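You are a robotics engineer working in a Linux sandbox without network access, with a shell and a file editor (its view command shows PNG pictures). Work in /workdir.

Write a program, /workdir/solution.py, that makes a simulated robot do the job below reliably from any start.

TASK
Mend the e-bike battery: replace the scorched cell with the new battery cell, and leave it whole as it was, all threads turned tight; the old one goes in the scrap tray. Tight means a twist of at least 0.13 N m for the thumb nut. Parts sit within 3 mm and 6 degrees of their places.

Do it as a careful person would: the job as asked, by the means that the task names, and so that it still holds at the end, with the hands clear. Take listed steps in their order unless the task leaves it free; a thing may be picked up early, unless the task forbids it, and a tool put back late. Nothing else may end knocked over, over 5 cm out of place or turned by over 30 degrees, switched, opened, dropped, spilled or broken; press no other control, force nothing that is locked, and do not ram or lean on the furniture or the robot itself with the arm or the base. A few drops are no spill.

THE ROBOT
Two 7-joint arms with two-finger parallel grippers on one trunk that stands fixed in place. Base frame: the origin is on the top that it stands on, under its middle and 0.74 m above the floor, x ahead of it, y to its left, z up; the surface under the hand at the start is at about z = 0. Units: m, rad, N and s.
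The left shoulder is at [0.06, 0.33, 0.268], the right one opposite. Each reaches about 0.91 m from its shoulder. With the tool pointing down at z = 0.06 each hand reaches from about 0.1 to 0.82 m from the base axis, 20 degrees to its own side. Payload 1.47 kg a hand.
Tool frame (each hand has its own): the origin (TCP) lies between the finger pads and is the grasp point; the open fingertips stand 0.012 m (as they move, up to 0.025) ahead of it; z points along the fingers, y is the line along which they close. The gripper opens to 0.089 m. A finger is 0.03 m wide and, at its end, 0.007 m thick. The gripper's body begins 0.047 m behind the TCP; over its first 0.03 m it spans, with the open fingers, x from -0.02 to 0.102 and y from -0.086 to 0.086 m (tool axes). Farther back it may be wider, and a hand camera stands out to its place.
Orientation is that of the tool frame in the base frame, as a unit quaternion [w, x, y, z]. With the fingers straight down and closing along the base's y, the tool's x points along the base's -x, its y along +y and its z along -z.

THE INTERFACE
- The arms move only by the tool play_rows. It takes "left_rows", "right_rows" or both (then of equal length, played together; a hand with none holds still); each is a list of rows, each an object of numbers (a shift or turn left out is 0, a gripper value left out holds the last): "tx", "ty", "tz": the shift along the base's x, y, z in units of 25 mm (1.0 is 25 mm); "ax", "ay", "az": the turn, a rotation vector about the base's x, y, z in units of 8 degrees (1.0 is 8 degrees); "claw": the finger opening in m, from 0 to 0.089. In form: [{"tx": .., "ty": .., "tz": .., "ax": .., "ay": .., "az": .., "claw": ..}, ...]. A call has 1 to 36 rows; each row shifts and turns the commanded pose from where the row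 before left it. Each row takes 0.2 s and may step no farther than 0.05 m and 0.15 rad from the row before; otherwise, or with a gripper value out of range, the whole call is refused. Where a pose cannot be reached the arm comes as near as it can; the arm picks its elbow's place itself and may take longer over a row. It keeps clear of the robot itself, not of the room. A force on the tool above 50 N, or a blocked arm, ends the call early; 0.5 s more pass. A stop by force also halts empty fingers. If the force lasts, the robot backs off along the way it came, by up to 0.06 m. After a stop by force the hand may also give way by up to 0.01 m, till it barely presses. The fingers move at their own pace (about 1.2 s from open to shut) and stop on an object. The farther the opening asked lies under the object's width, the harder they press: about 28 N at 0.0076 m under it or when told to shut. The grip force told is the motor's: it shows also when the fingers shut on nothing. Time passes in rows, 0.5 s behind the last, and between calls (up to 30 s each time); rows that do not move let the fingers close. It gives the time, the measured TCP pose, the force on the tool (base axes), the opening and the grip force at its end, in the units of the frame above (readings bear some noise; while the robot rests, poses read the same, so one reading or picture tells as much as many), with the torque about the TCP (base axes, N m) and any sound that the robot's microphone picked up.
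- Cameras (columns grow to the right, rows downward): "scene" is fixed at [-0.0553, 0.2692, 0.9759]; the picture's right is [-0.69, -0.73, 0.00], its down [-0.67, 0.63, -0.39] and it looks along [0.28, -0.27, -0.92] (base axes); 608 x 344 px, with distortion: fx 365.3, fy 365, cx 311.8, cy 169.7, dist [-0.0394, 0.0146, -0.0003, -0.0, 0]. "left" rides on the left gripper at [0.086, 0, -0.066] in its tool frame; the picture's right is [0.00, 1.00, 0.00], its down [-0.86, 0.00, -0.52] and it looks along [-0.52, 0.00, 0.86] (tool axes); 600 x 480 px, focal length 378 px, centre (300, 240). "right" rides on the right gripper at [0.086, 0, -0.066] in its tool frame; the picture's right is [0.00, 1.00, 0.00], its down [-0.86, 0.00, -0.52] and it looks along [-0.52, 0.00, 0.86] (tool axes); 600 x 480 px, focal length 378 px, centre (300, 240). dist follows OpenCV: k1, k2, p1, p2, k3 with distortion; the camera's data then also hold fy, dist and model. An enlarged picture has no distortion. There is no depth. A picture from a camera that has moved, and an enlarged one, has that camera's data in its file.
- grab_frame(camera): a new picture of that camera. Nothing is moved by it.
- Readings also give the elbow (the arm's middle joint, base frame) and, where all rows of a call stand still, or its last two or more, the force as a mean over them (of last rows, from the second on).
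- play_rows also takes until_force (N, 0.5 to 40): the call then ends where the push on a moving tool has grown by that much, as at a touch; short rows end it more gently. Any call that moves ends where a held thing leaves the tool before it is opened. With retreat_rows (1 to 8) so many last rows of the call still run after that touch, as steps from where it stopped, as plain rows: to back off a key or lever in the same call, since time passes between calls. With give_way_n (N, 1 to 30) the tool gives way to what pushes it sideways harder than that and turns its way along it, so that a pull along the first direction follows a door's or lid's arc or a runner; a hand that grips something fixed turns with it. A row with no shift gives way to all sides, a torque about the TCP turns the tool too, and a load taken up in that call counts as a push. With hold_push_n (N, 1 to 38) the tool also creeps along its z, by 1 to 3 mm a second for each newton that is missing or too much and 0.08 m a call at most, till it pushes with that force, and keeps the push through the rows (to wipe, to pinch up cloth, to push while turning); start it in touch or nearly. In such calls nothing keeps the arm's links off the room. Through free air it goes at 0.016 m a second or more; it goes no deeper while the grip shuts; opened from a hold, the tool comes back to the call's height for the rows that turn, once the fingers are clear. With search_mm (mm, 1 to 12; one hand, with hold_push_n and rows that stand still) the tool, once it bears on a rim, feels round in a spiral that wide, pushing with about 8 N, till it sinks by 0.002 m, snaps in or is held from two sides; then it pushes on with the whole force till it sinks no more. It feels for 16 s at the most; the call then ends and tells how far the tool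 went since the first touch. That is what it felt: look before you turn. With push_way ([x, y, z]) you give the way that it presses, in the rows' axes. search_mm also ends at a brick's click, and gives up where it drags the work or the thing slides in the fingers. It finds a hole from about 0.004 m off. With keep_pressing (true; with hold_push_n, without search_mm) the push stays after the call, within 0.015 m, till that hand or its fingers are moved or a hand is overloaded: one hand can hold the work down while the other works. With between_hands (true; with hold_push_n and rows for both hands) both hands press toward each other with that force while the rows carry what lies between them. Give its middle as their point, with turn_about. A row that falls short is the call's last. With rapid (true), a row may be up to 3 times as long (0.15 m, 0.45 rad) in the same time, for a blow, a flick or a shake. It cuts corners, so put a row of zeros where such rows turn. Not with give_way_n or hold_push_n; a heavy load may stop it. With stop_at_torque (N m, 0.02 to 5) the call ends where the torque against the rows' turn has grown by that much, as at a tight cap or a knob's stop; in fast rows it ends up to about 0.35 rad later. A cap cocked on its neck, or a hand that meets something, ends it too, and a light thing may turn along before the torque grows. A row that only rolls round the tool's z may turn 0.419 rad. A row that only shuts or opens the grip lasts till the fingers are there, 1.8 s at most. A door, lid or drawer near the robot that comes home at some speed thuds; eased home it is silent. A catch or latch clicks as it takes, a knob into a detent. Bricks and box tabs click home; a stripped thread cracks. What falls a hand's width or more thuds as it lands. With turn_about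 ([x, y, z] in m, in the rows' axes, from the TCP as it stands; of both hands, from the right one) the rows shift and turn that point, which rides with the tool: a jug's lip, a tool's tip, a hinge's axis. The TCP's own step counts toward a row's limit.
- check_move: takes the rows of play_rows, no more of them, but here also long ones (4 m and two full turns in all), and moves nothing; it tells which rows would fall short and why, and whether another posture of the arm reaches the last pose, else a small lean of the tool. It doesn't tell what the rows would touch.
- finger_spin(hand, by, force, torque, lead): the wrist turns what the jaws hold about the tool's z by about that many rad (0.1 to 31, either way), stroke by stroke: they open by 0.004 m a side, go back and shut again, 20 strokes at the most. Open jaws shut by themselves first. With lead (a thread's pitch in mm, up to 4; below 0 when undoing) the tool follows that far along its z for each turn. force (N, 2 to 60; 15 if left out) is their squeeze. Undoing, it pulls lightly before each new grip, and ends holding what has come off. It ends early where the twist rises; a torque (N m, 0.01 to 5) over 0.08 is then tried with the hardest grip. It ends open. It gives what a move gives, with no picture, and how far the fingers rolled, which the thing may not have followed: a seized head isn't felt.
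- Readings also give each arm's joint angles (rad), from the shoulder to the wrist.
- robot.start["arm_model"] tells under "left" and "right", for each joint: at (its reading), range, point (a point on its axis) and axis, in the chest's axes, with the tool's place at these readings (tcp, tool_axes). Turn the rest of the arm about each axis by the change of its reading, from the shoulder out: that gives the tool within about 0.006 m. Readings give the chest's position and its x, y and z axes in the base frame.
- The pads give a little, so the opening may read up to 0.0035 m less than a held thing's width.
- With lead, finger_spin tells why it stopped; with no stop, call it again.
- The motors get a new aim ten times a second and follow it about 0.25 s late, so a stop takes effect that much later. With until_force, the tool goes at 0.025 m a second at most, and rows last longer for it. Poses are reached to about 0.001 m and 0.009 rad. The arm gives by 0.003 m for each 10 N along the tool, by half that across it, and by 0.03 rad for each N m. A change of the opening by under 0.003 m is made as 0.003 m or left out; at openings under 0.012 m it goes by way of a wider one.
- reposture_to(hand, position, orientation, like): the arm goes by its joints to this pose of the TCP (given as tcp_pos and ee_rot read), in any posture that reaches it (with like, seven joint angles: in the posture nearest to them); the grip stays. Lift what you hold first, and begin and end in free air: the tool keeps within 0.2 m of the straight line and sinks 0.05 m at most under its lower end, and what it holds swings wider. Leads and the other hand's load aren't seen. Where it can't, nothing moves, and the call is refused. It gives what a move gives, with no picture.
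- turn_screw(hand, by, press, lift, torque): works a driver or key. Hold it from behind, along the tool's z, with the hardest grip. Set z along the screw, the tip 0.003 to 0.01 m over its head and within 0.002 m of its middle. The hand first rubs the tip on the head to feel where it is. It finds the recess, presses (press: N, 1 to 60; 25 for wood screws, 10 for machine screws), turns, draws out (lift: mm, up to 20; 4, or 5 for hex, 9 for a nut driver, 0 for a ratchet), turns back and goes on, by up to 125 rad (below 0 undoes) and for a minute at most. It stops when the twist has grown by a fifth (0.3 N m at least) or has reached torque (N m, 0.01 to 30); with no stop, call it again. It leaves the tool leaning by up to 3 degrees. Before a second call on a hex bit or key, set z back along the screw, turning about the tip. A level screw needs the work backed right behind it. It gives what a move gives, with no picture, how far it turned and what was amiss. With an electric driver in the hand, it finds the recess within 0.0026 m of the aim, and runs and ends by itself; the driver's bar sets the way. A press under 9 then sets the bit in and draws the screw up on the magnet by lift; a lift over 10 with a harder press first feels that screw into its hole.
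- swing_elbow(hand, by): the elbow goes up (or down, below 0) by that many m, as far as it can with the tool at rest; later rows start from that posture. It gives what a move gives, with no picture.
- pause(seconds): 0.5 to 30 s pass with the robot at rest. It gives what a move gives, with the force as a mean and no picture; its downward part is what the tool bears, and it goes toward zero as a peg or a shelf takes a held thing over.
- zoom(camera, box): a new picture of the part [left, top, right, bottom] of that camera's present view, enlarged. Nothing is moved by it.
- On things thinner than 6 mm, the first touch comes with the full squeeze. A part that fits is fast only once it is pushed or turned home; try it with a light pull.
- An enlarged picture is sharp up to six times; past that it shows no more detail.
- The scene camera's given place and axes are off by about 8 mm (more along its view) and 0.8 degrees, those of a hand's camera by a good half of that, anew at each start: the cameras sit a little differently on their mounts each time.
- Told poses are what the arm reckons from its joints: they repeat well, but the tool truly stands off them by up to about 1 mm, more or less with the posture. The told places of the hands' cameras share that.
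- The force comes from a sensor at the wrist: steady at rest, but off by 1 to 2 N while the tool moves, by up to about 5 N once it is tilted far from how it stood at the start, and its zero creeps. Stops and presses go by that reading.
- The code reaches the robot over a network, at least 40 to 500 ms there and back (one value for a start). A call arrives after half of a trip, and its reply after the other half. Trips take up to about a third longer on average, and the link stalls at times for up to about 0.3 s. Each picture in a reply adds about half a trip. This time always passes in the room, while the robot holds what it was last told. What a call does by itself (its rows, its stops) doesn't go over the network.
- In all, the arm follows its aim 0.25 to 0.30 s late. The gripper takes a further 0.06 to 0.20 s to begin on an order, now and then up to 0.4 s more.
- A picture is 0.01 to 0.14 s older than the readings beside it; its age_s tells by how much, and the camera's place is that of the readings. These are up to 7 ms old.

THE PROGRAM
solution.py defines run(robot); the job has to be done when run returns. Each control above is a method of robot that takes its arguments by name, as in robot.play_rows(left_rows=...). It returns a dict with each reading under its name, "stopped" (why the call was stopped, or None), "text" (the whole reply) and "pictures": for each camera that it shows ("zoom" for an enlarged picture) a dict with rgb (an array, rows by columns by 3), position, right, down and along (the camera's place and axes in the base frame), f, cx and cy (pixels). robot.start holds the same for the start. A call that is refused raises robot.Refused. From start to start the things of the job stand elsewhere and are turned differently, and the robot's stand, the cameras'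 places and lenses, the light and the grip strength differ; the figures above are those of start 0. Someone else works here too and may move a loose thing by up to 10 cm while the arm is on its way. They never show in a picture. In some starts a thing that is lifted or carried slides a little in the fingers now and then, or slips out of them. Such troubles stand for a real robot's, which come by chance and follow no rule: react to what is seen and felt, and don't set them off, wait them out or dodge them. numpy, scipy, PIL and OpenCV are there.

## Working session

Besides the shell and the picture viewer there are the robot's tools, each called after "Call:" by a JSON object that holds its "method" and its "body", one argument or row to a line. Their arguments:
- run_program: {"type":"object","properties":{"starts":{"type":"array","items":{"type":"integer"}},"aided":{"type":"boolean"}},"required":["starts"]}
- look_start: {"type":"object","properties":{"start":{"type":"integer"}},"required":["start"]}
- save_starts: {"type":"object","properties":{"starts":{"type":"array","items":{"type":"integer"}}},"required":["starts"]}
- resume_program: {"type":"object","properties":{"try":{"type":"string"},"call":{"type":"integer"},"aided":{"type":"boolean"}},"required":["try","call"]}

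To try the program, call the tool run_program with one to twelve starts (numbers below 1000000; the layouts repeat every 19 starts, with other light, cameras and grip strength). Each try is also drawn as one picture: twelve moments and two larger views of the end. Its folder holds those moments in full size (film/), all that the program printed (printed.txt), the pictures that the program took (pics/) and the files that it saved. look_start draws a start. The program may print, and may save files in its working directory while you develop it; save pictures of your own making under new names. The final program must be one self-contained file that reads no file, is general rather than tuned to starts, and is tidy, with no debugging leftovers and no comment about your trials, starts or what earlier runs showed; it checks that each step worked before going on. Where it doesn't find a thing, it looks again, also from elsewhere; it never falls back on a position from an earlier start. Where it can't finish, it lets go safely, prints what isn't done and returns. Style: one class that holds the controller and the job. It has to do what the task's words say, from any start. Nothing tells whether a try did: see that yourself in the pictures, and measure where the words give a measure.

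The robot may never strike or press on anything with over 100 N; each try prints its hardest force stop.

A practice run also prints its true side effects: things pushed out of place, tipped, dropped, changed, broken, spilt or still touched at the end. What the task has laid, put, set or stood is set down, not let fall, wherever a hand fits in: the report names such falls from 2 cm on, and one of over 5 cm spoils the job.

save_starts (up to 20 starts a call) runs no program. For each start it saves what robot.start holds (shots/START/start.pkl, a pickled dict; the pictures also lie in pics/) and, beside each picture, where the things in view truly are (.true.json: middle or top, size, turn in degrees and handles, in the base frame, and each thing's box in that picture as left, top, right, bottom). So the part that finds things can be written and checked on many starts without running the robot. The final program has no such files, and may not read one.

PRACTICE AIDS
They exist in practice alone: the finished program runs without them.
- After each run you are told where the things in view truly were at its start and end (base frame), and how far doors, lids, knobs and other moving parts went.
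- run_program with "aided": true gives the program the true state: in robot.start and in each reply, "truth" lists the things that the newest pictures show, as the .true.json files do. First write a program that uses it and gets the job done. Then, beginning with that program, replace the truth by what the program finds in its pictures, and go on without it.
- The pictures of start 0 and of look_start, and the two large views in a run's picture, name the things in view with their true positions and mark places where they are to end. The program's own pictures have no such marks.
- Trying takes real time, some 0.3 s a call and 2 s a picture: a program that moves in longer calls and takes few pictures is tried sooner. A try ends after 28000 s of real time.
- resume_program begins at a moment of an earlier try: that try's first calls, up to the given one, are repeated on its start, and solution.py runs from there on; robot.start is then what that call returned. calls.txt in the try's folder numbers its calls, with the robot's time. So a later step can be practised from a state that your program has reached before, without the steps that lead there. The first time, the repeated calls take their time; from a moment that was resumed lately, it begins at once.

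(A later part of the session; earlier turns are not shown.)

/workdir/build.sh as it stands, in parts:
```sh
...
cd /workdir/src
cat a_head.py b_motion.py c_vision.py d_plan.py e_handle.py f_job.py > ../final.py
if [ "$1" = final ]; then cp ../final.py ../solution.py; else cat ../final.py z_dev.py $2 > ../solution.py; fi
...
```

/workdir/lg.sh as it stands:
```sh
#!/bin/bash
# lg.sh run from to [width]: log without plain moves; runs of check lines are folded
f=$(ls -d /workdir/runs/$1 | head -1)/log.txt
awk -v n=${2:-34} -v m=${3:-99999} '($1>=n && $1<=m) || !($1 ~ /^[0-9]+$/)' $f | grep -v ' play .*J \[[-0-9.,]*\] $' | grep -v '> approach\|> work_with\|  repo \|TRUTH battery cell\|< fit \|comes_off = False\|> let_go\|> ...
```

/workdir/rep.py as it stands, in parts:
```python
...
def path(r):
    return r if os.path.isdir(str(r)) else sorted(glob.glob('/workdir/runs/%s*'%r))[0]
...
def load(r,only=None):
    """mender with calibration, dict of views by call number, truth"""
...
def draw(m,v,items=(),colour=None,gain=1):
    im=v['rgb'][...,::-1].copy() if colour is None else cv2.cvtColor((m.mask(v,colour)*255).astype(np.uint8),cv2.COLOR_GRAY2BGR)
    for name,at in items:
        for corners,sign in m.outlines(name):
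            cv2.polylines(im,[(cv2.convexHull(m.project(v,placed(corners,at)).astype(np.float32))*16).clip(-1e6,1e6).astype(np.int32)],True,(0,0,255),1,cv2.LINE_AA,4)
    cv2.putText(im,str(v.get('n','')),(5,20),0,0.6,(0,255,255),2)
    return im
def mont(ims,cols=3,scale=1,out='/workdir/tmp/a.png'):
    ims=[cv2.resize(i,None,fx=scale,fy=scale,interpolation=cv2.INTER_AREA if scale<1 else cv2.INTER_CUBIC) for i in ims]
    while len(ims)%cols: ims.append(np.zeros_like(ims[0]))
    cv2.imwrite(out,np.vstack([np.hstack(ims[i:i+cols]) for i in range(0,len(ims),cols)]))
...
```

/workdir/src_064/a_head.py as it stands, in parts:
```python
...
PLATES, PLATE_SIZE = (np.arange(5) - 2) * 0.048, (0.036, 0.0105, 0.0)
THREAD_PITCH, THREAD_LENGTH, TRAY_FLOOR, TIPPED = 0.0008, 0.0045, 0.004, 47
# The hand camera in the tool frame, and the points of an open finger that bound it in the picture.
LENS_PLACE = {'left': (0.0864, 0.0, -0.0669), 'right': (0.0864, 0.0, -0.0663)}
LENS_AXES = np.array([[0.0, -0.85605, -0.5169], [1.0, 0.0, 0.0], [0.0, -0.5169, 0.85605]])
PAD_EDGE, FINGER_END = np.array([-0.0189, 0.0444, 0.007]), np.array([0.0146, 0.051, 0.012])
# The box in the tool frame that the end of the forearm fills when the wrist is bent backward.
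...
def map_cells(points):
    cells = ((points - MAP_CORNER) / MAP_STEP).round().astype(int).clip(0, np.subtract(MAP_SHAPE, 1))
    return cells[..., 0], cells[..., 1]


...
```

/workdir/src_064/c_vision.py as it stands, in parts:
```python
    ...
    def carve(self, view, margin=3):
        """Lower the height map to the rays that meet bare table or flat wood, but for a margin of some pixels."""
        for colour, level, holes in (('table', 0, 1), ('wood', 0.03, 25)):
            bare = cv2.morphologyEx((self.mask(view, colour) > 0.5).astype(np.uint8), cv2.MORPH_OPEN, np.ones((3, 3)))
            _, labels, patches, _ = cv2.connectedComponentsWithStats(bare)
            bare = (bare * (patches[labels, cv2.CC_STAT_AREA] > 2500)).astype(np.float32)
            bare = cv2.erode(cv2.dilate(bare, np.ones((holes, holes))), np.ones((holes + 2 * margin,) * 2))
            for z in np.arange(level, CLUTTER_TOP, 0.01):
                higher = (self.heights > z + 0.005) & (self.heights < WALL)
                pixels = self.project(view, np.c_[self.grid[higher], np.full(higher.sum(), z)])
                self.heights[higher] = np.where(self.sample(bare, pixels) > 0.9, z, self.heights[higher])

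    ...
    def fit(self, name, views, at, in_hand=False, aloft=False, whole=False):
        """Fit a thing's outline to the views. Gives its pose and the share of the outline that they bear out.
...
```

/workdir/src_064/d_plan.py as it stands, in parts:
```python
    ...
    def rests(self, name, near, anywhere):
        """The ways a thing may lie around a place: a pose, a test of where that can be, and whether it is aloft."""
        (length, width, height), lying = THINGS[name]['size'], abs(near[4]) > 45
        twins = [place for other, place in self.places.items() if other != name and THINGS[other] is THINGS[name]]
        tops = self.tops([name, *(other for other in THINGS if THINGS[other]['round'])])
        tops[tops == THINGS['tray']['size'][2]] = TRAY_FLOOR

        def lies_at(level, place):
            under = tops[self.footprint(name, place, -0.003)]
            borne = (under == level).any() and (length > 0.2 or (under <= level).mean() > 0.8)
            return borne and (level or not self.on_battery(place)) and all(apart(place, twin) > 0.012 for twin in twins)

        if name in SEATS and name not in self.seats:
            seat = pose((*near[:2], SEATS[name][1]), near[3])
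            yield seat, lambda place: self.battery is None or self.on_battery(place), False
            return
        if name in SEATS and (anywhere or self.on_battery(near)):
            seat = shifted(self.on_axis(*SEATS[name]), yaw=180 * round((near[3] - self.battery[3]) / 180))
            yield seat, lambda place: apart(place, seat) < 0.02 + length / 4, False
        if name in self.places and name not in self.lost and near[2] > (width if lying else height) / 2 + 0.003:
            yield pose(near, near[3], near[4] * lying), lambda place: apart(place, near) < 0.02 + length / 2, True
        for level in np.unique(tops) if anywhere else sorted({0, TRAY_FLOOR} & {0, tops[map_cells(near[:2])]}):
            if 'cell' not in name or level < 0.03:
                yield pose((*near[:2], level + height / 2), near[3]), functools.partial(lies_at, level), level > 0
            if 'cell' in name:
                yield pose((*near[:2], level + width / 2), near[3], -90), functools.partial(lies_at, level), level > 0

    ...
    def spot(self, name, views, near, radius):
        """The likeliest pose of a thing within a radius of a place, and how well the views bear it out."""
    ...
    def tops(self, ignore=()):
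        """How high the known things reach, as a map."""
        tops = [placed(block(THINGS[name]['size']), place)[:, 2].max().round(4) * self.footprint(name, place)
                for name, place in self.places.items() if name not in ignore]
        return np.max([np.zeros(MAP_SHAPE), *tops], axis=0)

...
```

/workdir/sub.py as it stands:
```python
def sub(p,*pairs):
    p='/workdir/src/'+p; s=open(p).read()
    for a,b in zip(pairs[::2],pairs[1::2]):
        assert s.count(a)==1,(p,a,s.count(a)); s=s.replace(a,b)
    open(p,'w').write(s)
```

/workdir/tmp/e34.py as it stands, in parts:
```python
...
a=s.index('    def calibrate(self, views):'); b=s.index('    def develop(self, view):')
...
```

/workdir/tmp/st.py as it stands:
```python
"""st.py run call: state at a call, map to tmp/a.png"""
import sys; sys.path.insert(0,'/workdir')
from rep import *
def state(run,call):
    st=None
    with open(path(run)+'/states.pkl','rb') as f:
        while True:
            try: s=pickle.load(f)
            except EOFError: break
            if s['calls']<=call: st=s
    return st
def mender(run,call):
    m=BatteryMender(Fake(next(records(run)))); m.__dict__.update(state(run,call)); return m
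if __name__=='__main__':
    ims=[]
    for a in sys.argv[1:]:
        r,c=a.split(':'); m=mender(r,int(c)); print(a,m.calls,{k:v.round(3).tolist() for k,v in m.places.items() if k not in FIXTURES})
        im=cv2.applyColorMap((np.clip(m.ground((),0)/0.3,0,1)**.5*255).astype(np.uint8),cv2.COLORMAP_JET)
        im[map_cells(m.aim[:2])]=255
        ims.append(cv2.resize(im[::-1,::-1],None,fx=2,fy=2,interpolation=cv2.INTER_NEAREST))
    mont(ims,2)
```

View /workdir/runs/064_start348/film.png

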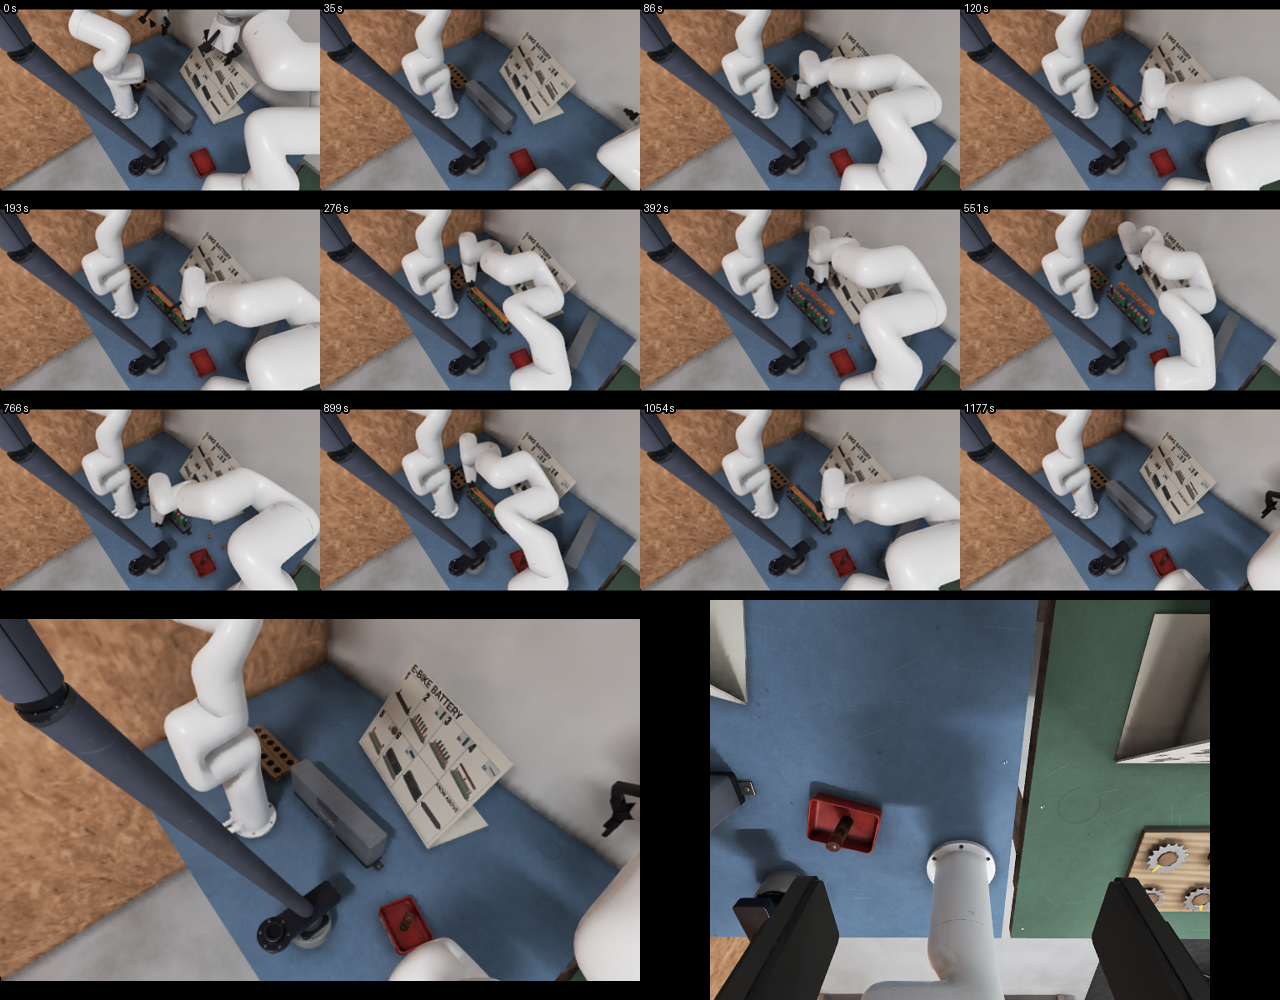

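```bash
cd /workdir && ./lg.sh 064_start343 322 370 230; echo ======; ./lg.sh 064_start347 326 345 260; echo ======; ./lg.sh 064_start349 406 425 260; grep -h "< sag" runs/064*/log.txt | awk '{print $NF}' | tr '\n' ' '
```

```text
 322 760.6 play 8 {'stop_at_torque': 0.1} aim [0.2758 -0.1065 0.1145 -223.8871 0.] at [0.2752, -0.1065, 0.1127] w 0.0201 g 28.2 F [-0.2, 0.1, -0.1] J [0.2,-0.4,0.7,2.7,0.4,0.8,1.2] !! stopped in row 8: torque
 324 770.7 play 36 {'stop_at_torque': 0.24} aim [0.2758 -0.1065 0.1145 -103.8871 0.] at [0.2754, -0.1065, 0.1147] w 0.0201 g 27.7 F [0.2, 0.7, -0.3] J [0.7,-0.4,0.2,2.8,0.1,0.8,-1.3] !! stopped in row 12: torque
 325 772.9 < screw_on = True (0.8s)
 325 772.9 > put_on cover
 325 772.9 > fetch cover 0
 325 772.9 > pick cover ~ 0.089
 328 780.9 < approach = [[0.3133 -0.3587 0.18 -180.8878 0.], [0.4233 -0.3604 0.18 -180.8878 0.], [0.4233 -0.3604 0.07 -180.8878 0.], [0.4233 -0.3604 0.092 -180.8878 0.], [0.4233 -0.3604 0.102 -180.8878 0.]] 
 329 780.9 < spot cover [<view 329>] [0.4233 -0.3604 0.046 -180.8878 0.] 0.14 = [[0.4211 -0.3607 0.046 -180.8549 0.], 0.9763] (0.9s)
 337 796.3 > seat [[[0.2756 0.0307 0.201 -90.1827 -0.0994], [0.2756 0.0307 0.0849 -90.1827 -0.0994]]] 0.0045
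 339 805.4 < approach = [[0.2756 0.0307 0.201 -90.1827 -0.0994], [0.2756 0.0307 0.0849 -90.1827 -0.0994]] (0.6s)
 339 805.4 > measure_load
 340 805.4 < sag <view 340> [0.2763 0.031 0.1769 -90.2554 -0.0395] = 0.02342 
 340 805.4 < measure_load RAISED the cover has slid in the fingers
 340 805.4 < seat RAISED the cover has slid in the fingers
 340 805.4 < put_on RAISED the cover has slid in the fingers
 340 805.4 > recover
 340 805.4 > put_aside
 340 805.4 > put ~
 342 814.8 < approach = [[0.42 -0.36 0.107 -179.9046 0.], [0.42 -0.36 0.07 -179.9046 0.], [0.42 -0.36 0.15 -179.9046 0.], [0.42 -0.36 0.07 -179.9046 0.]] (0.6s)
 343 817.0 play 14 {'until_force': 3.0} aim [0.42 -0.36 0.052 -179.9046 0.] at [0.4198, -0.3606, 0.0928] w 0.0561 g 27.9 F [-0.2, 0.1, -1.0] J [-0.2,-0.1,0.1,2.6,0.0,0.6,-0.1] !! stopped in row 6: touch
 343 817.0 < touch_down [0.42 -0.36 0.07 -179.9046 0.] = 0.0228 
 344 818.3 play 11 {'until_force': 8} aim [0.42 -0.36 0.052 -179.9046 0.] at [0.4192, -0.3605, 0.0928] w 0.0561 g 27.5 F [-0.1, 0.1, -1.2] J [-0.2,-0.1,0.1,2.6,0.0,0.6,-0.1] !! stopped in row 2: touch
 344 818.3 < touch_down [0.42 -0.36 0.07 -179.9046 0.] 8 = 0.0228 
 347 822.3 < spot cover [<view 347>] [0.4192 -0.3605 0.0568 -179.8853 0.] 0.14 = [[0.4199 -0.3599 0.046 -180.0116 0.], 0.9019] (1.6s)
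 347 822.3 > put_on cover
 347 822.3 > fetch cover 0
 347 822.3 > pick cover ~ 0.089
 350 828.4 < approach = [[0.3099 -0.3599 0.18 -180.0116 0.], [0.4199 -0.3599 0.18 -180.0116 0.], [0.4199 -0.3599 0.07 -180.0116 0.], [0.4199 -0.3599 0.092 -180.0116 0.], [0.4199 -0.3599 0.102 -180.0116 0.]] 
 351 828.4 < spot cover [<view 351>] [0.4199 -0.3599 0.046 -180.0116 0.] 0.14 = [[0.4185 -0.3603 0.046 -180.0044 0.], 0.976] (1.0s)
 359 842.3 > seat [[[0.2756 0.0307 0.201 -90.1827 -0.0994], [0.2756 0.0307 0.0849 -90.1827 -0.0994]]] 0.0045
 361 851.2 < approach = [[0.2756 0.0307 0.201 -90.1827 -0.0994], [0.2756 0.0307 0.0849 -90.1827 -0.0994]] (0.6s)
 361 851.2 > measure_load
 362 851.2 < sag <view 362> [0.2753 0.0313 0.1771 -90.1964 -0.1191] = 0.0007906 
 364 860.4 play 34 {'until_force': 3.0} aim [0.2756 0.0306 0.0669 -90.1827 0.] at [0.2754, 0.0305, 0.0866] w 0.0561 g 27.0 F [0.0, 0.0, -1.6] J [0.5,0.1,0.5,2.4,-0.1,0.7,-0.5] !! stopped in row 32: touch
 364 860.4 < touch_down [0.2756 0.0306 0.0849 -90.1827 0.] = 0.001651 
 365 862.6 play 10 {'until_force': 33} aim [0.2754 0.0305 0.0566 -90.1621 0.0002] at [0.2749, 0.0309, 0.0834] w 0.0561 g 27.5 F [-0.4, 0.7, -1.2] J [0.5,0.1,0.5,2.4,-0.1,0.7,-0.5] !! heard: snap | stopped in row 7: touch
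 369 870.7 < approach = [[0.38 -0.33 0.36 -180. 0.]] 
 370 872.0 repo 0 {'position': [0.38, -0.33, 0.38], 'like': [0.0, -0.5, 0.0, 2.1, 0.0, 1.5, 0.0]} aim [0.38 -0.33 0.36 -180. 0.] at [0.3808, -0.33, 0.3797] w 0.0887 g 0.1 F [0.3, -0.3, -0.5] J [0.0,-0.5,-0.0,2.1,0.0,1.6,-0.0] 
 370 872.0 END real 1070 s lens [-0.0042 -0.0022 0.0025 0.001 -0.0015 0.001]
======
 327 732.7 play 36 {'stop_at_torque': 0.24} aim [0.2751 0.0432 0.1145 -89.8895 0.] at [0.2747, 0.0435, 0.1149] w 0.02 g 28.1 F [-0.2, 0.5, 0.2] J [0.5,0.0,0.5,2.3,-0.0,0.8,-0.9] !! stopped in row 25: torque
 328 735.2 < screw_on = True (0.9s)
 328 735.2 > put_on cover
 328 735.2 > fetch cover 0
 328 735.2 > pick cover ~ 0.089
 331 740.8 < approach = [[0.462 -0.266 0.18 -90.1125 0.], [0.4622 -0.156 0.18 -90.1125 0.], [0.4622 -0.156 0.07 -90.1125 0.], [0.4622 -0.156 0.092 -90.1125 0.], [0.4622 -0.156 0.102 -90.1125 0.]] 
 332 740.8 < spot cover [<view 332>] [0.4622 -0.156 0.046 -90.1125 0.] 0.14 = [[0.4622 -0.1589 0.046 -90.0962 0.], 0.9697] (1.1s)
 337 746.7 play 8 {'until_force': 4} aim [0.4622 -0.1589 0.07 -90.0962 0.] at [0.4619, -0.1587, 0.1039] w 0.0888 g 0.4 F [0.0, -0.1, 1.0] J [0.2,0.1,0.2,2.3,-0.0,0.7,-1.1] !! stopped in row 3: touch
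 337 746.7 < pick RAISED the fingers met something on the way to the cover
 337 746.7 < fetch RAISED the fingers met something on the way to the cover
 337 746.7 < put_on RAISED the fingers met something on the way to the cover
 337 746.7 > recover
 341 753.1 < approach = [[0.38 -0.33 0.36 -180. 0.]] 
 342 754.3 > put_on cover
 342 754.3 > fetch cover 0
 342 754.3 > pick cover ~ 0.089
 345 759.7 < approach = [[0.4624 -0.0489 0.18 -270.0962 0.], [0.4622 -0.1589 0.18 -270.0962 0.], [0.4622 -0.1589 0.07 -270.0962 0.], [0.4622 -0.1589 0.092 -270.0962 0.], [0.4622 -0.1589 0.102 -270.0962 0.]] 
======
 407 912.2 play 36 {'stop_at_torque': 0.24} aim [0.1748 -0.0068 0.1145 -79.5616 0.] at [0.1749, -0.0067, 0.115] w 0.0201 g 27.8 F [0.1, 0.0, 0.0] J [1.4,-0.2,-0.2,2.7,-0.1,0.7,-1.1] !! stopped in row 18: torque
 408 914.7 < screw_on = True (1.1s)
 408 914.7 > put_on cover
 408 914.7 > fetch cover 0
 408 914.7 > pick cover ~ 0.089
 411 921.3 < approach = [[0.3195 -0.3068 0.18 -90.4854 0.], [0.3204 -0.1968 0.18 -90.4854 0.], [0.3204 -0.1968 0.07 -90.4854 0.], [0.3204 -0.1968 0.092 -90.4854 0.], [0.3204 -0.1968 0.102 -90.4854 0.]] 
 412 921.3 < spot cover [<view 412>] [0.3204 -0.1968 0.046 -90.4854 0.] 0.14 = [[0.3205 -0.1988 0.046 -90.5342 0.], 0.976] (1.2s)
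 417 930.5 play 8 {'until_force': 4} aim [0.3205 -0.1988 0.07 -90.5342 0.] at [0.321, -0.1978, 0.1041] w 0.0888 g 0.0 F [-0.2, -0.4, 1.3] J [0.8,-0.4,-0.4,2.8,-0.2,0.7,-0.9] !! stopped in row 2: touch
 417 930.5 < pick RAISED the fingers met something on the way to the cover
 417 930.5 < fetch RAISED the fingers met something on the way to the cover
 417 930.5 < put_on RAISED the fingers met something on the way to the cover
 417 930.5 > recover
 421 938.0 < approach = [[0.38 -0.33 0.36 -180. 0.]] 
 422 939.6 > put_on cover
 422 939.6 > fetch cover 0
 422 939.6 > pick cover ~ 0.089
 425 945.7 < approach = [[0.3215 -0.0888 0.18 -270.5342 0.], [0.3205 -0.1988 0.18 -270.5342 0.], [0.3205 -0.1988 0.07 -270.5342 0.], [0.3205 -0.1988 0.092 -270.5342 0.], [0.3205 -0.1988 0.102 -270.5342 0.]] 
0.001492 0.008132 0.001761 0.001716 0.001838 0.002398 0.002604 0.0008845 0.007356 0.0006953 0.00185 0.001726 0.02342 0.0007906 0.001407 0.01172 0.002131 0.003669 0.003266 0 0 0.001541 0.001046 0.00287 0.008259 0.003482 0.002064 0.002326 
```

```bash
cd /workdir && ./lg.sh 064_start346 232 262 260; echo =====;  ./lg.sh 064_start348 226 375 200 | grep -v check | head -80
```

```text
 232 502.3 play 31 {'until_force': 3.0} aim [0.225 0.1918 0.0597 -89.9848 0.] at [0.2248, 0.1919, 0.0788] w 0.0208 g 28.1 F [0.1, -0.3, -0.5] J [0.9,0.5,0.4,1.9,-0.2,0.8,-0.1] !! stopped in row 28: touch
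 232 502.3 < touch_down [0.225 0.1918 0.0777 -89.9848 0.] = 0.00106 
 234 505.0 > cell_in_seat new cell
 234 505.0 > inspect_row
 236 509.6 < approach = [[0.275 0.18 0.19 -179.9848 0.]] 
 237 509.6 < inspect_row = [<view 237>, ~] 
 237 509.6 < sunk <view 237> [0.225 0.1918 0.043 -89.9848 0.] = -0.001 
 237 509.6 < cell_in_seat = [[0.225 0.1918 0.044 -89.9848 0.], 1] 
 237 509.6 > put_on bar
 237 509.6 > fetch bar 0
 237 509.6 > pick bar ~ 0.045
 240 516.4 < approach = [[0.1315 -0.0409 0.1374 -89.7968 0.], [0.1311 0.0691 0.1374 -89.7968 0.], [0.1311 0.0691 0.0274 -89.7968 0.], [0.1311 0.0691 0.0494 -89.7968 0.], [0.1311 0.0691 0.0494 -89.7968 0.]] 
 241 516.4 < spot bar [<view 241>] [0.1311 0.0691 0.0043 -89.7968 0.] 0.14 = [[0.1308 0.0689 0.0043 -89.7009 0.], 0.9831] (0.6s)
 247 525.5 < pick RAISED the fingers missed the bar
 247 525.5 < fetch RAISED the fingers missed the bar
 247 525.5 < put_on RAISED the fingers missed the bar
 247 525.5 > recover
 251 533.1 < approach = [[0.38 -0.33 0.36 -180. 0.]] 
 252 534.6 > put_on bar
 252 534.6 > fetch bar 0
 252 534.6 > pick bar ~ 0.045
 262 548.4 < approach = [[0.1302 0.1789 0.1374 -269.7009 0.], [0.1308 0.0689 0.1374 -269.7009 0.], [0.1308 0.0689 0.0274 -269.7009 0.], [0.1308 0.0689 0.0494 -269.7009 0.], [0.1308 0.0689 0.0494 -269.7009 0.]] 
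=====
 226 488.6 play 36 aim [0.3848 -0.137 0.1054 -210.044 30.] at [0.2642, 0.3859, 0.1301] w 0.0 g 22.9 F [-0.2, -0.2, -0.3] J [0.2,-0.7,0.0,2.9,-0.5,1.2,2.3] !! stopped in row 17 (left hand): the held th
 226 488.6 < approach RAISED the new cell slipped out of the fingers
 226 488.6 < put RAISED the new cell slipped out of the fingers
 226 488.6 < put_aside RAISED the new cell slipped out of the fingers
 226 488.6 < fit_new_cell RAISED the new cell slipped out of the fingers
 226 488.6 > recover
 229 491.5 < spot new cell [<view 229>] [0.2626 0.3918 0.0967 -74.9819 0.2716] 0.3 = [[0.22 0.4239 0.035 -0. 0.], 0.5357] (3.7s)
 231 500.9 < approach = [[0.38 0.33 0.36 -180. 0.]] 
 232 500.9 < spot new cell [<view 232>] [0.2626 0.3918 0.0967 -74.9819 0.2716] 0.3 = [[0.2151 0.4269 0.035 -0. 0.], 0.9423] 
 232 500.9 > fit_new_cell
 232 500.9 > fetch new cell 0
 235 507.8 > pick new cell ~ 0.042
 241 520.8 < approach = [[0.2044 0.4056 0.1469 63.4201 -15.], [0.2091 0.4149 0.1082 63.4201 -15.], [0.2137 0.4241 0.0696 63.4201 -15.], [0.2137 0.4241 0.0776 63.4201 -15.], [0.2079 0.4126 0.1259 63.42
 242 520.8 < spot new cell [<view 242>] [0.2151 0.4269 0.035 -0. 0.] 0.14 = [[0.233 0.4301 0.035 0. 0.], 0.7589] (0.5s)
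 252 539.7 < approach = [[0.24 0.4073 0.1469 -252.8201 -15.], [0.2369 0.4172 0.1082 -252.8201 -15.], [0.2339 0.4271 0.0696 -252.8201 -15.], [0.2339 0.4271 0.0776 -252.8201 -15.], [0.2377 0.4147 0.1259
 253 539.7 < spot new cell [<view 253>] [0.233 0.4301 0.035 0. 0.] 0.14 = [[0.2203 0.4318 0.035 0. 0.], 0.6786] (0.6s)
 259 555.2 < approach = [[0.2096 0.4106 0.1469 63.1148 -15.], [0.2142 0.4198 0.1082 63.1148 -15.], [0.2189 0.429 0.0696 63.1148 -15.], [0.2189 0.429 0.0776 63.1148 -15.], [0.2131 0.4175 0.1259 63.1148
 260 555.2 < spot new cell [<view 260>] [0.2203 0.4318 0.035 0. 0.] 0.14 = [[0.234 0.4309 0.035 0. 0.], 0.75] (0.6s)
 268 572.5 < approach = [[0.241 0.4082 0.1469 -252.8791 -15.], [0.2379 0.418 0.1082 -252.8791 -15.], [0.2349 0.4279 0.0696 -252.8791 -15.], [0.2349 0.4279 0.0776 -252.8791 -15.], [0.2387 0.4156 0.1259
 269 572.5 < spot new cell [<view 269>] [0.234 0.4309 0.035 0. 0.] 0.14 = [[0.2203 0.4319 0.035 0. 0.], 0.7143] (0.5s)
 275 588.0 < approach = [[0.2095 0.4107 0.1469 63.122 -15.], [0.2142 0.4199 0.1082 63.122 -15.], [0.2188 0.4291 0.0696 63.122 -15.], [0.2188 0.4291 0.0776 63.122 -15.], [0.213 0.4176 0.1259 63.122 -15
 276 588.0 < spot new cell [<view 276>] [0.2203 0.4319 0.035 0. 0.] 0.14 = [[0.2338 0.431 0.035 0. 0.], 0.7321] (0.6s)
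 276 588.0 < pick RAISED the new cell does not stay in sight
 276 588.0 < fetch RAISED the new cell does not stay in sight
 276 588.0 < fit_new_cell RAISED the new cell does not stay in sight
 276 588.0 > recover
 283 602.9 < approach = [[0.38 -0.33 0.36 -180. 0.]] 
 284 604.4 > fit_new_cell
 284 604.4 > fetch new cell 0
 284 604.4 > pick new cell ~ 0.042
 291 615.6 < approach = [[0.2408 0.4083 0.1469 -252.8609 -15.], [0.2377 0.4182 0.1082 -252.8609 -15.], [0.2347 0.4281 0.0696 -252.8609 -15.], [0.2347 0.4281 0.0776 -252.8609 -15.], [0.2385 0.4157 0.12
 292 615.6 < spot new cell [<view 292>] [0.2338 0.431 0.035 0. 0.] 0.14 = [[0.2198 0.4314 0.035 0. 0.], 0.7679] (0.6s)
 301 634.0 < approach = [[0.2091 0.4102 0.1469 63.1463 -15.], [0.2137 0.4194 0.1082 63.1463 -15.], [0.2184 0.4287 0.0696 63.1463 -15.], [0.2184 0.4287 0.0776 63.1463 -15.], [0.2126 0.4171 0.1259 63.14
 302 634.0 < spot new cell [<view 302>] [0.2198 0.4314 0.035 0. 0.] 0.14 = [[0.2338 0.4312 0.035 0. 0.], 0.7411] (0.6s)
 311 651.7 < approach = [[0.2408 0.4084 0.1469 -252.8608 -15.], [0.2377 0.4183 0.1082 -252.8608 -15.], [0.2347 0.4282 0.0696 -252.8608 -15.], [0.2347 0.4282 0.0776 -252.8608 -15.], [0.2385 0.4158 0.12
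 312 651.7 < spot new cell [<view 312>] [0.2338 0.4312 0.035 0. 0.] 0.14 = [[0.2198 0.4318 0.035 0. 0.], 0.7321] (0.6s)
 318 667.4 < approach = [[0.2091 0.4106 0.1469 63.1517 -15.], [0.2138 0.4198 0.1082 63.1517 -15.], [0.2184 0.4291 0.0696 63.1517 -15.], [0.2184 0.4291 0.0776 63.1517 -15.], [0.2126 0.4175 0.1259 63.15
 319 667.4 < spot new cell [<view 319>] [0.2198 0.4318 0.035 0. 0.] 0.14 = [[0.2341 0.4312 0.035 0. 0.], 0.75] (0.6s)
 327 673.8 < approach = [[0.2229 0.4101 0.1469 62.1197 -15.], [0.2278 0.4193 0.1082 62.1197 -15.], [0.2326 0.4284 0.0696 62.1197 -15.], [0.2326 0.4284 0.0776 62.1197 -15.], [0.2265 0.417 0.1259 62.119
 328 673.8 < spot new cell [<view 328>] [0.2341 0.4312 0.035 0. 0.] 0.14 = [[0.232 0.4307 0.035 0. 0.], 0.7143] (0.6s)
 336 686.5 > seat ~ 0.008
 341 702.9 < approach = [[0.225 0.1881 0.1796 -270.044 -15.], [0.225 0.1881 0.0771 -270.044 -15.]] 
 341 702.9 > measure_load
 342 702.9 < sunk <view 342> [0.2234 0.19 0.1434 -269.6024 -0.1929] = -0.0185 
 344 708.4 play 30 {'until_force': 3.0} aim [0.225 0.1881 0.0591 -270.044 -15.] at [0.2254, 0.1885, 0.1242] w 0.0209 g 27.5 F [0.2, -0.5, 0.0] J [1.7,0.3,-0.5,2.1,0.4,0.6,2.5] !! stopped in row 15: to
 344 708.4 < touch_down [0.225 0.1881 0.0771 -270.044 -15.] = 0.04714 
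 345 709.8 play 17 {'until_force': 6} aim [0.225 0.1881 0.0591 -270.044 -15.] at [0.2259, 0.1889, 0.1242] w 0.0209 g 27.8 F [0.4, -0.2, -0.1] J [1.7,0.3,-0.5,2.1,0.4,0.6,2.5] !! stopped in row 3: touc
 345 709.8 < touch_down [0.225 0.1881 0.0771 -270.044 -15.] 6 = 0.04714 
 346 727.2 play 3 {'hold_push_n': 8, 'search_mm': 5, 'push_way': [0, 0, -1]} aim [0.2259 0.1889 0.1242 -270.1114 -14.7025] at [0.2228, 0.1935, 0.1242] w 0.0209 g 27.8 F [-0.2, -1.7, 6.3] J [1.7,0.3,-0
 347 728.5 paus 0 {'seconds': 0.5} aim [0.2259 0.1889 0.1242 -270.1114 -14.7025] at [0.223, 0.1935, 0.1242] w 0.0209 g 28.5 F [0.0, -1.4, 6.2] J [1.7,0.3,-0.5,2.1,0.4,0.6,2.5] 
 349 731.6 < seat RAISED the new cell does not go into its seat
 349 731.6 < fit_new_cell RAISED the new cell does not go into its seat
 349 731.6 > recover
 349 731.6 > put_aside
 349 731.6 > put ~
 351 739.3 < approach = [[0.1208 0.103 0.1066 -105.044 -15.], [0.1208 0.103 0.0696 -105.044 -15.], [0.1262 0.123 0.1469 -105.044 -15.], [0.1208 0.103 0.0696 -105.044 -15.]] (0.8s)
 352 742.9 < touch_down [0.1208 0.103 0.0696 -105.044 -15.] = -0.018 
 355 745.6 < spot new cell [<view 355>] [0.12 0.1 0.017 -105.044 0.] 0.14 = [[0.1232 0.1095 0.035 -105.044 0.], 0.9286] 
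 355 745.6 > fit_new_cell
 355 745.6 > fetch new cell 0
 355 745.6 > pick new cell ~ 0.042
 358 750.4 < approach = [[0.1232 0.1095 0.15 -143.1779 0.], [0.1232 0.1095 0.11 -143.1779 0.], [0.1232 0.1095 0.07 -143.1779 0.], [0.1232 0.1095 0.07 -53.1779 0.], [0.1232 0.1095 0.092 -53.1779 0.], [
 359 750.4 < spot new cell [<view 359>] [0.1232 0.1095 0.035 -105.044 0.] 0.14 = [[0.1237 0.1086 0.035 -105.044 0.], 0.875] 
 369 764.9 > seat ~ 0.008
 371 769.6 < approach = [[0.225 0.1912 0.18 -90.044 0.], [0.225 0.1912 0.0775 -90.044 0.]] 
 371 769.6 > measure_load
 372 769.6 < sunk <view 372> [0.2246 0.1914 0.1451 -89.9718 0.0447] = 0.0015 
 374 777.5 play 30 {'until_force': 3.0} aim [0.225 0.1912 0.06 -90.044 0.] at [0.2252, 0.1916, 0.0783] w 0.0209 g 28.0 F [-0.1, -0.5, 0.3] J [1.4,0.4,-0.2,1.9,0.1,0.8,-0.4] !! stopped in row 28: touch
 374 777.5 < touch_down [0.225 0.1912 0.078 -90.044 0.] = 0.0003275 
```

```bash
cd /workdir && awk '$1>=243 && $1<=248' runs/064_start346/log.txt | sed 's/  */ /g' | cut -c1-260; awk '$1>=333 && $1<=347' runs/064_start347/log.txt | sed 's/  */ /g' | cut -c1-330 | grep -v "check\|> \|RAISED"; awk '$1>=413 && $1<=417' runs/064_start349/log.txt | sed 's/  */ /g' | cut -c1-330| grep -v "check\|> \|RAISED"; cat > tmp/q3.py <<'E'
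import sys; sys.path.insert(0,'/workdir'); sys.path.insert(0,'/workdir/tmp')
from st import *
r='064_start348'; m,V=load(r,{229,232,242,253,260,269,328})
s=state(r,276); print(s['calls']); m.__dict__.update(s); ims=[]
for n in (229,232,242,253,260,328):
    at,sh=m.spot('new cell',[V[n]],np.array([0.2203,0.4319,0.035,0,0]),.14)
    a2,s2=m.fit('new cell',[V[n]],at,aloft=True,whole=True); a3,s3=m.fit('new cell',[V[n]],a2,aloft=True,whole=True)
    print(n,at.round(4),round(sh,2),a2.round(4),round(s2,2),a3.round(4),round(s3,2)); ims.append(draw(m,V[n],[('new cell',at)]))
mont(ims,3,.8)
E
python tmp/q3.py
```

```text
 243 519.4 play 3 aim [ 0.1308 0.0689 0.1374 -89.7009 0. ] at [0.1307, 0.0696, 0.1369] w 0.0449 g 0.1 F [0.0, -0.1, -1.3] J [1.1,-0.1,0.3,2.4,0.0,0.8,-0.2] 
 244 519.4 < fit bar [<view 244>] [ 0.1308 0.0689 0.0043 -89.7009 0. ] = [[ 0.1308 0.0693 0.0043 -89.7972 0. ], 0.9914] 
 245 521.2 play 2 aim [ 0.1308 0.0689 0.0634 -89.7009 0. ] at [0.13, 0.0687, 0.0633] w 0.0449 g 0.1 F [0.1, 0.0, -0.9] J [1.1,0.1,0.3,2.5,-0.0,0.6,-0.1] 
 246 523.6 play 8 {'until_force': 4} aim [ 0.1308 0.0689 0.0274 -89.7009 0. ] at [0.1308, 0.0689, 0.0276] w 0.0449 g 0.1 F [-0.1, -0.1, -0.7] J [1.1,0.2,0.3,2.5,-0.1,0.5,-0.1] 
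 247 525.5 play 1 aim [ 0.1308 0.0689 0.0274 -89.7009 0. ] at [0.1309, 0.0687, 0.0275] w 0.0 g 23.8 F [-0.1, -0.1, -0.7] J [1.1,0.2,0.3,2.5,-0.1,0.5,-0.1] 
 247 525.5 < pick RAISED the fingers missed the bar
 247 525.5 < fetch RAISED the fingers missed the bar
 247 525.5 < put_on RAISED the fingers missed the bar
 247 525.5 > recover
 248 527.3 play 1 aim [ 0.1308 0.0689 0.0274 -89.7009 0. ] at [0.1309, 0.0687, 0.0275] w 0.04 g 0.1 F [-0.1, 0.0, -0.8] J [1.1,0.2,0.3,2.5,-0.1,0.5,-0.1] 
 334 743.9 play 3 aim [ 0.4622 -0.1589 0.18 -90.0962 0. ] at [0.4615, -0.1583, 0.1796] w 0.0888 g 0.0 F [0.2, 0.1, 0.3] J [0.2,-0.1,0.3,2.2,0.0,0.9,-1.2] 
 335 743.9 < fit cover [<view 335>] [ 0.4622 -0.1589 0.046 -90.0962 0. ] = [[ 0.4624 -0.1559 0.046 -90.1053 0. ], 0.9742] 
 336 745.5 play 2 aim [ 0.4622 -0.1589 0.106 -90.0962 0. ] at [0.4623, -0.1587, 0.1071] w 0.0888 g 0.1 F [0.4, 0.5, 0.2] J [0.2,0.1,0.2,2.3,-0.0,0.7,-1.1] 
 337 746.7 play 8 {'until_force': 4} aim [ 0.4622 -0.1589 0.07 -90.0962 0. ] at [0.4619, -0.1587, 0.1039] w 0.0888 g 0.4 F [0.0, -0.1, 1.0] J [0.2,0.1,0.2,2.3,-0.0,0.7,-1.1] !! stopped in row 3 (right hand): the force on the tool changed by as much as was asked; the commanded pose now lies on the row's line, as far along as the 
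 338 747.6 play 1 aim [ 0.4619 -0.1587 0.1039 -90.1628 -0.1628] at [0.4619, -0.1587, 0.104] w 0.0888 g 0.7 F [0.0, -0.2, 0.8] J [0.2,0.1,0.2,2.3,-0.0,0.7,-1.1] 
 339 748.8 play 2 aim [ 0.4619 -0.1585 0.16 -90.1628 -0.1628] at [0.4619, -0.1591, 0.1603] w 0.0888 g 0.1 F [0.4, 0.0, 0.2] J [0.2,-0.0,0.3,2.3,0.0,0.9,-1.2] 
 341 753.1 play 17 aim [ 0.38 -0.33 0.36 -180. 0. ] at [0.3804, -0.3303, 0.3604] w 0.0888 g 0.0 F [0.2, 0.1, 0.1] J [-0.2,-0.5,0.1,2.1,0.1,1.5,-0.1] 
 341 753.1 < approach = [[ 0.38 -0.33 0.36 -180. 0. ]] 
 342 754.3 repo 0 {'position': [0.38, -0.33, 0.38], 'like': [0.0, -0.5, 0.0, 2.1, 0.0, 1.5, 0.0]} aim [ 0.38 -0.33 0.36 -180. 0. ] at [0.3796, -0.3303, 0.3802] w 0.0888 g 0.1 F [0.1, 0.1, -0.3] J [0.0,-0.5,-0.0,2.1,0.0,1.6,-0.0] 
 343 755.3 play 1 aim [ 0.38 -0.33 0.38 -180. 0. ] at [0.3796, -0.3304, 0.38] w 0.0888 g 0.0 F [0.2, 0.3, 0.0] J [-0.0,-0.5,-0.0,2.1,0.0,1.6,-0.0] 
 345 759.7 play 17 aim [ 0.4624 -0.0489 0.18 -270.0962 0. ] at [0.4614, -0.0491, 0.1801] w 0.0888 g 0.0 F [0.2, -0.1, 0.1] J [0.0,0.1,0.6,2.0,-0.1,1.0,2.3] 
 345 759.7 < approach = [[ 0.4624 -0.0489 0.18 -270.0962 0. ], [ 0.4622 -0.1589 0.18 -270.0962 0. ], [ 0.4622 -0.1589 0.07 -270.0962 0. ], [ 0.4622 -0.1589 0.092 -270.0962 0. ], [ 0.4622 -0.1589 0.102 -270.0962 0. ]] 
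 346 759.7 < fit cover [<view 346>] [ 0.3662 -0.0629 0.046 -52. 0. ] = [[ 0.3629 -0.0595 0.046 -51.2903 0. ], 0] 
 346 759.7 < fit cover [<view 346>] [ 0.4222 -0.1829 0.046 -72. 0. ] = [[ 0.407 -0.2149 0.046 -84.4467 0. ], 0.4774] 
 346 759.7 < fit cover [<view 346>] [ 0.4622 -0.1589 0.046 -90.0962 0. ] = [[ 0.4622 -0.1589 0.046 -90.0962 0. ], 0] 
 346 759.7 < fit cover [<view 346>] [ 0.3238 -0.0106 0.046 -51.2903 0. ] = [[ 0.3213 -0.0081 0.046 -51.0738 0. ], 0.04167] 
 346 759.7 < fit cover [<view 346>] [ 0.407 -0.2149 0.046 -84.4467 0. ] = [[ 0.3971 -0.217 0.046 -88.9735 0. ], 0.6842] 
 346 759.7 < fit cover [<view 346>] [ 0.462 -0.2632 0.046 -90.0962 0. ] = [[ 0.462 -0.2632 0.046 -90.0962 0. ], 0] 
 346 759.7 < spot cover [<view 346>] [ 0.4622 -0.1589 0.046 -90.0962 0. ] 0.14 = [[ 0.3971 -0.217 0.046 -88.9735 0. ], 0.6842] (1.1s)
 414 926.0 play 3 aim [ 0.3205 -0.1988 0.18 -90.5342 0. ] at [0.3207, -0.1992, 0.1804] w 0.0888 g 0.1 F [0.3, -0.2, 0.4] J [0.8,-0.6,-0.3,2.7,-0.2,1.0,-0.9] 
 415 926.0 < fit cover [<view 415>] [ 0.3205 -0.1988 0.046 -90.5342 0. ] = [[ 0.3205 -0.198 0.046 -90.5113 0. ], 0.9782] 
 416 929.0 play 2 aim [ 0.3205 -0.1988 0.106 -90.5342 0. ] at [0.3207, -0.1977, 0.1061] w 0.0888 g 0.0 F [-0.4, -0.3, 0.4] J [0.8,-0.4,-0.4,2.8,-0.2,0.7,-0.9] 
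 417 930.5 play 8 {'until_force': 4} aim [ 0.3205 -0.1988 0.07 -90.5342 0. ] at [0.321, -0.1978, 0.1041] w 0.0888 g 0.0 F [-0.2, -0.4, 1.3] J [0.8,-0.4,-0.4,2.8,-0.2,0.7,-0.9] !! stopped in row 2 (right hand): the force on the tool changed by as much as was asked; the commanded pose now lies on the row's line, as far along as th
276
229 [0.2173 0.4294 0.035  0.     0.    ] 0.44 [0.2244 0.4226 0.0601 0.     4.4659] 0.86 [  0.2244   0.4234   0.0651 -24.6223   6.8086] 1.0
232 [0.2151 0.4269 0.035  0.     0.    ] 0.94 [0.223  0.4238 0.0474 0.     1.6623] 0.93 [0.2224 0.424  0.0465 0.0172 1.6023] 0.93
242 [0.233  0.4301 0.035  0.     0.    ] 0.76 [ 0.2276  0.4218  0.0504  0.     -0.2861] 0.94 [ 0.2269  0.4203  0.0518 17.6906 -0.7401] 0.94
253 [0.2203 0.4318 0.035  0.     0.    ] 0.68 [0.2242 0.4228 0.0509 0.     0.1864] 0.97 [0.2242 0.4229 0.0508 1.9685 0.1855] 0.99
260 [0.234  0.4309 0.035  0.     0.    ] 0.75 [ 0.2291  0.4234  0.0503  0.     -0.1963] 0.87 [ 0.2267  0.4198  0.0544 33.4623 -1.0948] 0.87
328 [0.232  0.4307 0.035  0.     0.    ] 0.71 [ 0.2282  0.4232  0.0504  0.     -0.0623] 0.93 [ 0.2277  0.4224  0.0512 -4.839  -0.0068] 0.9
```

View /workdir/tmp/a.png

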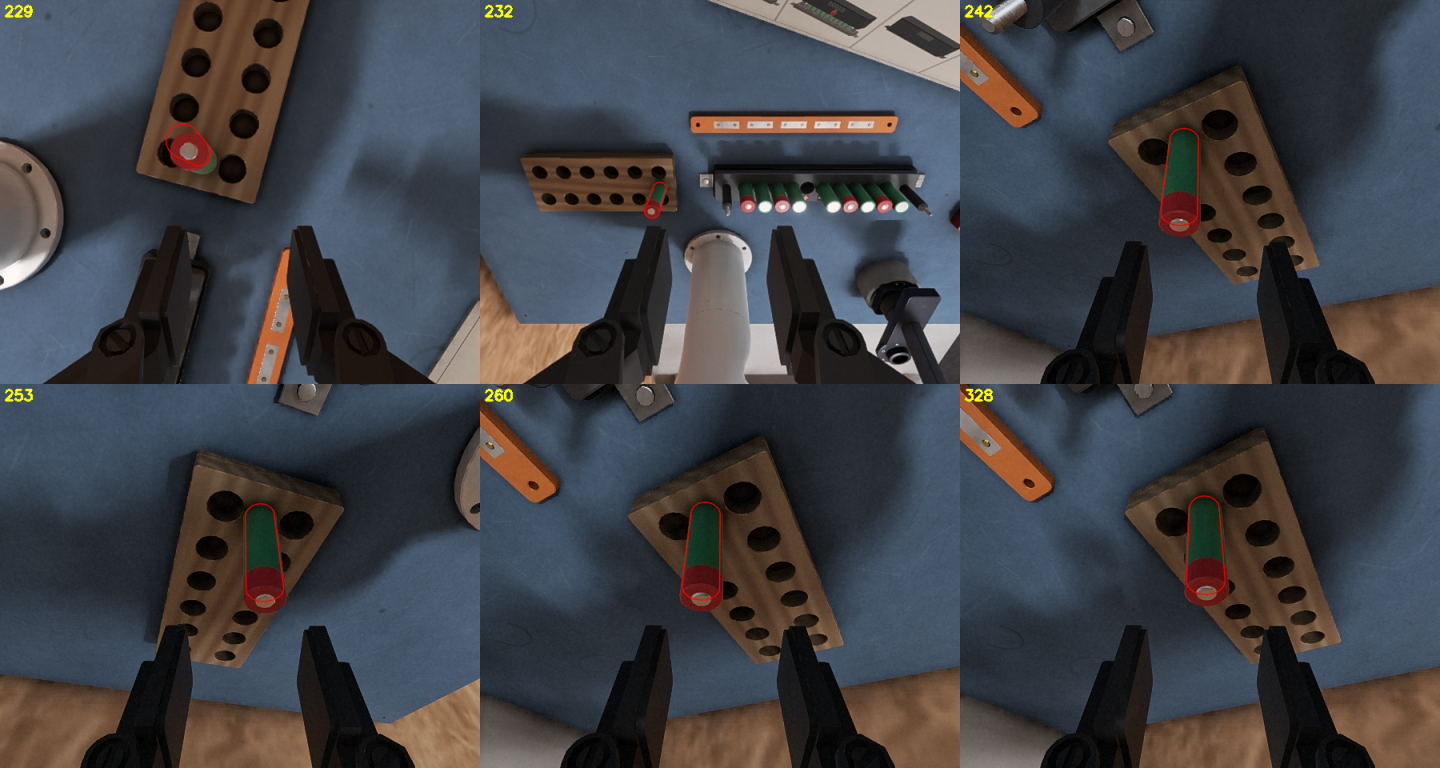

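```bash
cd /workdir && cat > tmp/e47.py <<'E'
from sub import sub
sub('a_head.py', "THREAD_PITCH, THREAD_LENGTH, TRAY_FLOOR, TIPPED = 0.0008, 0.0045, 0.004, 47",
"THREAD_PITCH, THREAD_LENGTH, TRAY_FLOOR, BLOCK_TOP, TIPPED = 0.0008, 0.0045, 0.004, 0.022, 47")
sub('c_vision.py', "('wood', 0.03, 25)", "('wood', BLOCK_TOP, 25)",
"meet bare table or flat wood, but", "meet bare table or the wooden block, but")
sub('d_plan.py', """TRAY_FLOOR

        def lies_at""", """TRAY_FLOOR
        if name in self.fallen:
            tops[(tops == 0) & (self.heights == BLOCK_TOP)] = BLOCK_TOP

        def lies_at""",
"""        for level in np.unique(tops) if anywhere else sorted({0, TRAY_FLOOR} & {0, tops[map_cells(near[:2])]}):
""", """        for level in np.unique(tops if anywhere else [0, *{TRAY_FLOOR, BLOCK_TOP} & {tops[map_cells(near[:2])]}]):
""")
E
PYTHONPATH=. python tmp/e47.py && ./build.sh && awk 'length>120' final.py; cat > tmp/q3.py <<'E'
import sys; sys.path.insert(0,'/workdir'); sys.path.insert(0,'/workdir/tmp')
from st import *
r='064_start348'; m,V=load(r,{229,232,242,253,260,269,328})
del m.carve
for v in m.shots: m.carve(v)
h=m.heights.copy(); print((h==BLOCK_TOP).sum()*25,'mm2')
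s=state(r,226); print(s['calls']); m.__dict__.update(s); ims=[]; m.heights[h==BLOCK_TOP]=BLOCK_TOP
near=np.array([0.2626,0.3918,0.0967,-75,0]); rad=.3
for n in (229,232,242,253,260,328):
    at,sh=m.spot('new cell',[V[n]],near,rad); print(n,at.round(4),round(sh,2))
    if sh>.58: near,rad=at,.14; m.lost=[]; m.places['new cell']=at
im=cv2.applyColorMap((np.clip(h/0.3,0,1)**.5*255).astype(np.uint8),cv2.COLORMAP_JET); im[h==BLOCK_TOP]=255
cv2.imwrite('tmp/a.png',cv2.resize(im[::-1,::-1],None,fx=3,fy=3,interpolation=cv2.INTER_NEAREST))
E
python tmp/q3.py
```

```text
1646 final.py
        """Lower the height map to the rays that meet bare table or the wooden block, but for a margin of some pixels."""
46725 mm2
226
229 [0.2258 0.4226 0.057  0.     0.    ] 0.53
232 [0.2281 0.4217 0.057  0.     0.    ] 0.85
242 [0.2252 0.4183 0.057  0.     0.    ] 0.62
253 [0.2257 0.4195 0.057  0.     0.    ] 0.69
260 [0.2264 0.4197 0.057  0.     0.    ] 0.51
328 [0.2264 0.4198 0.057  0.     0.    ] 0.64
```

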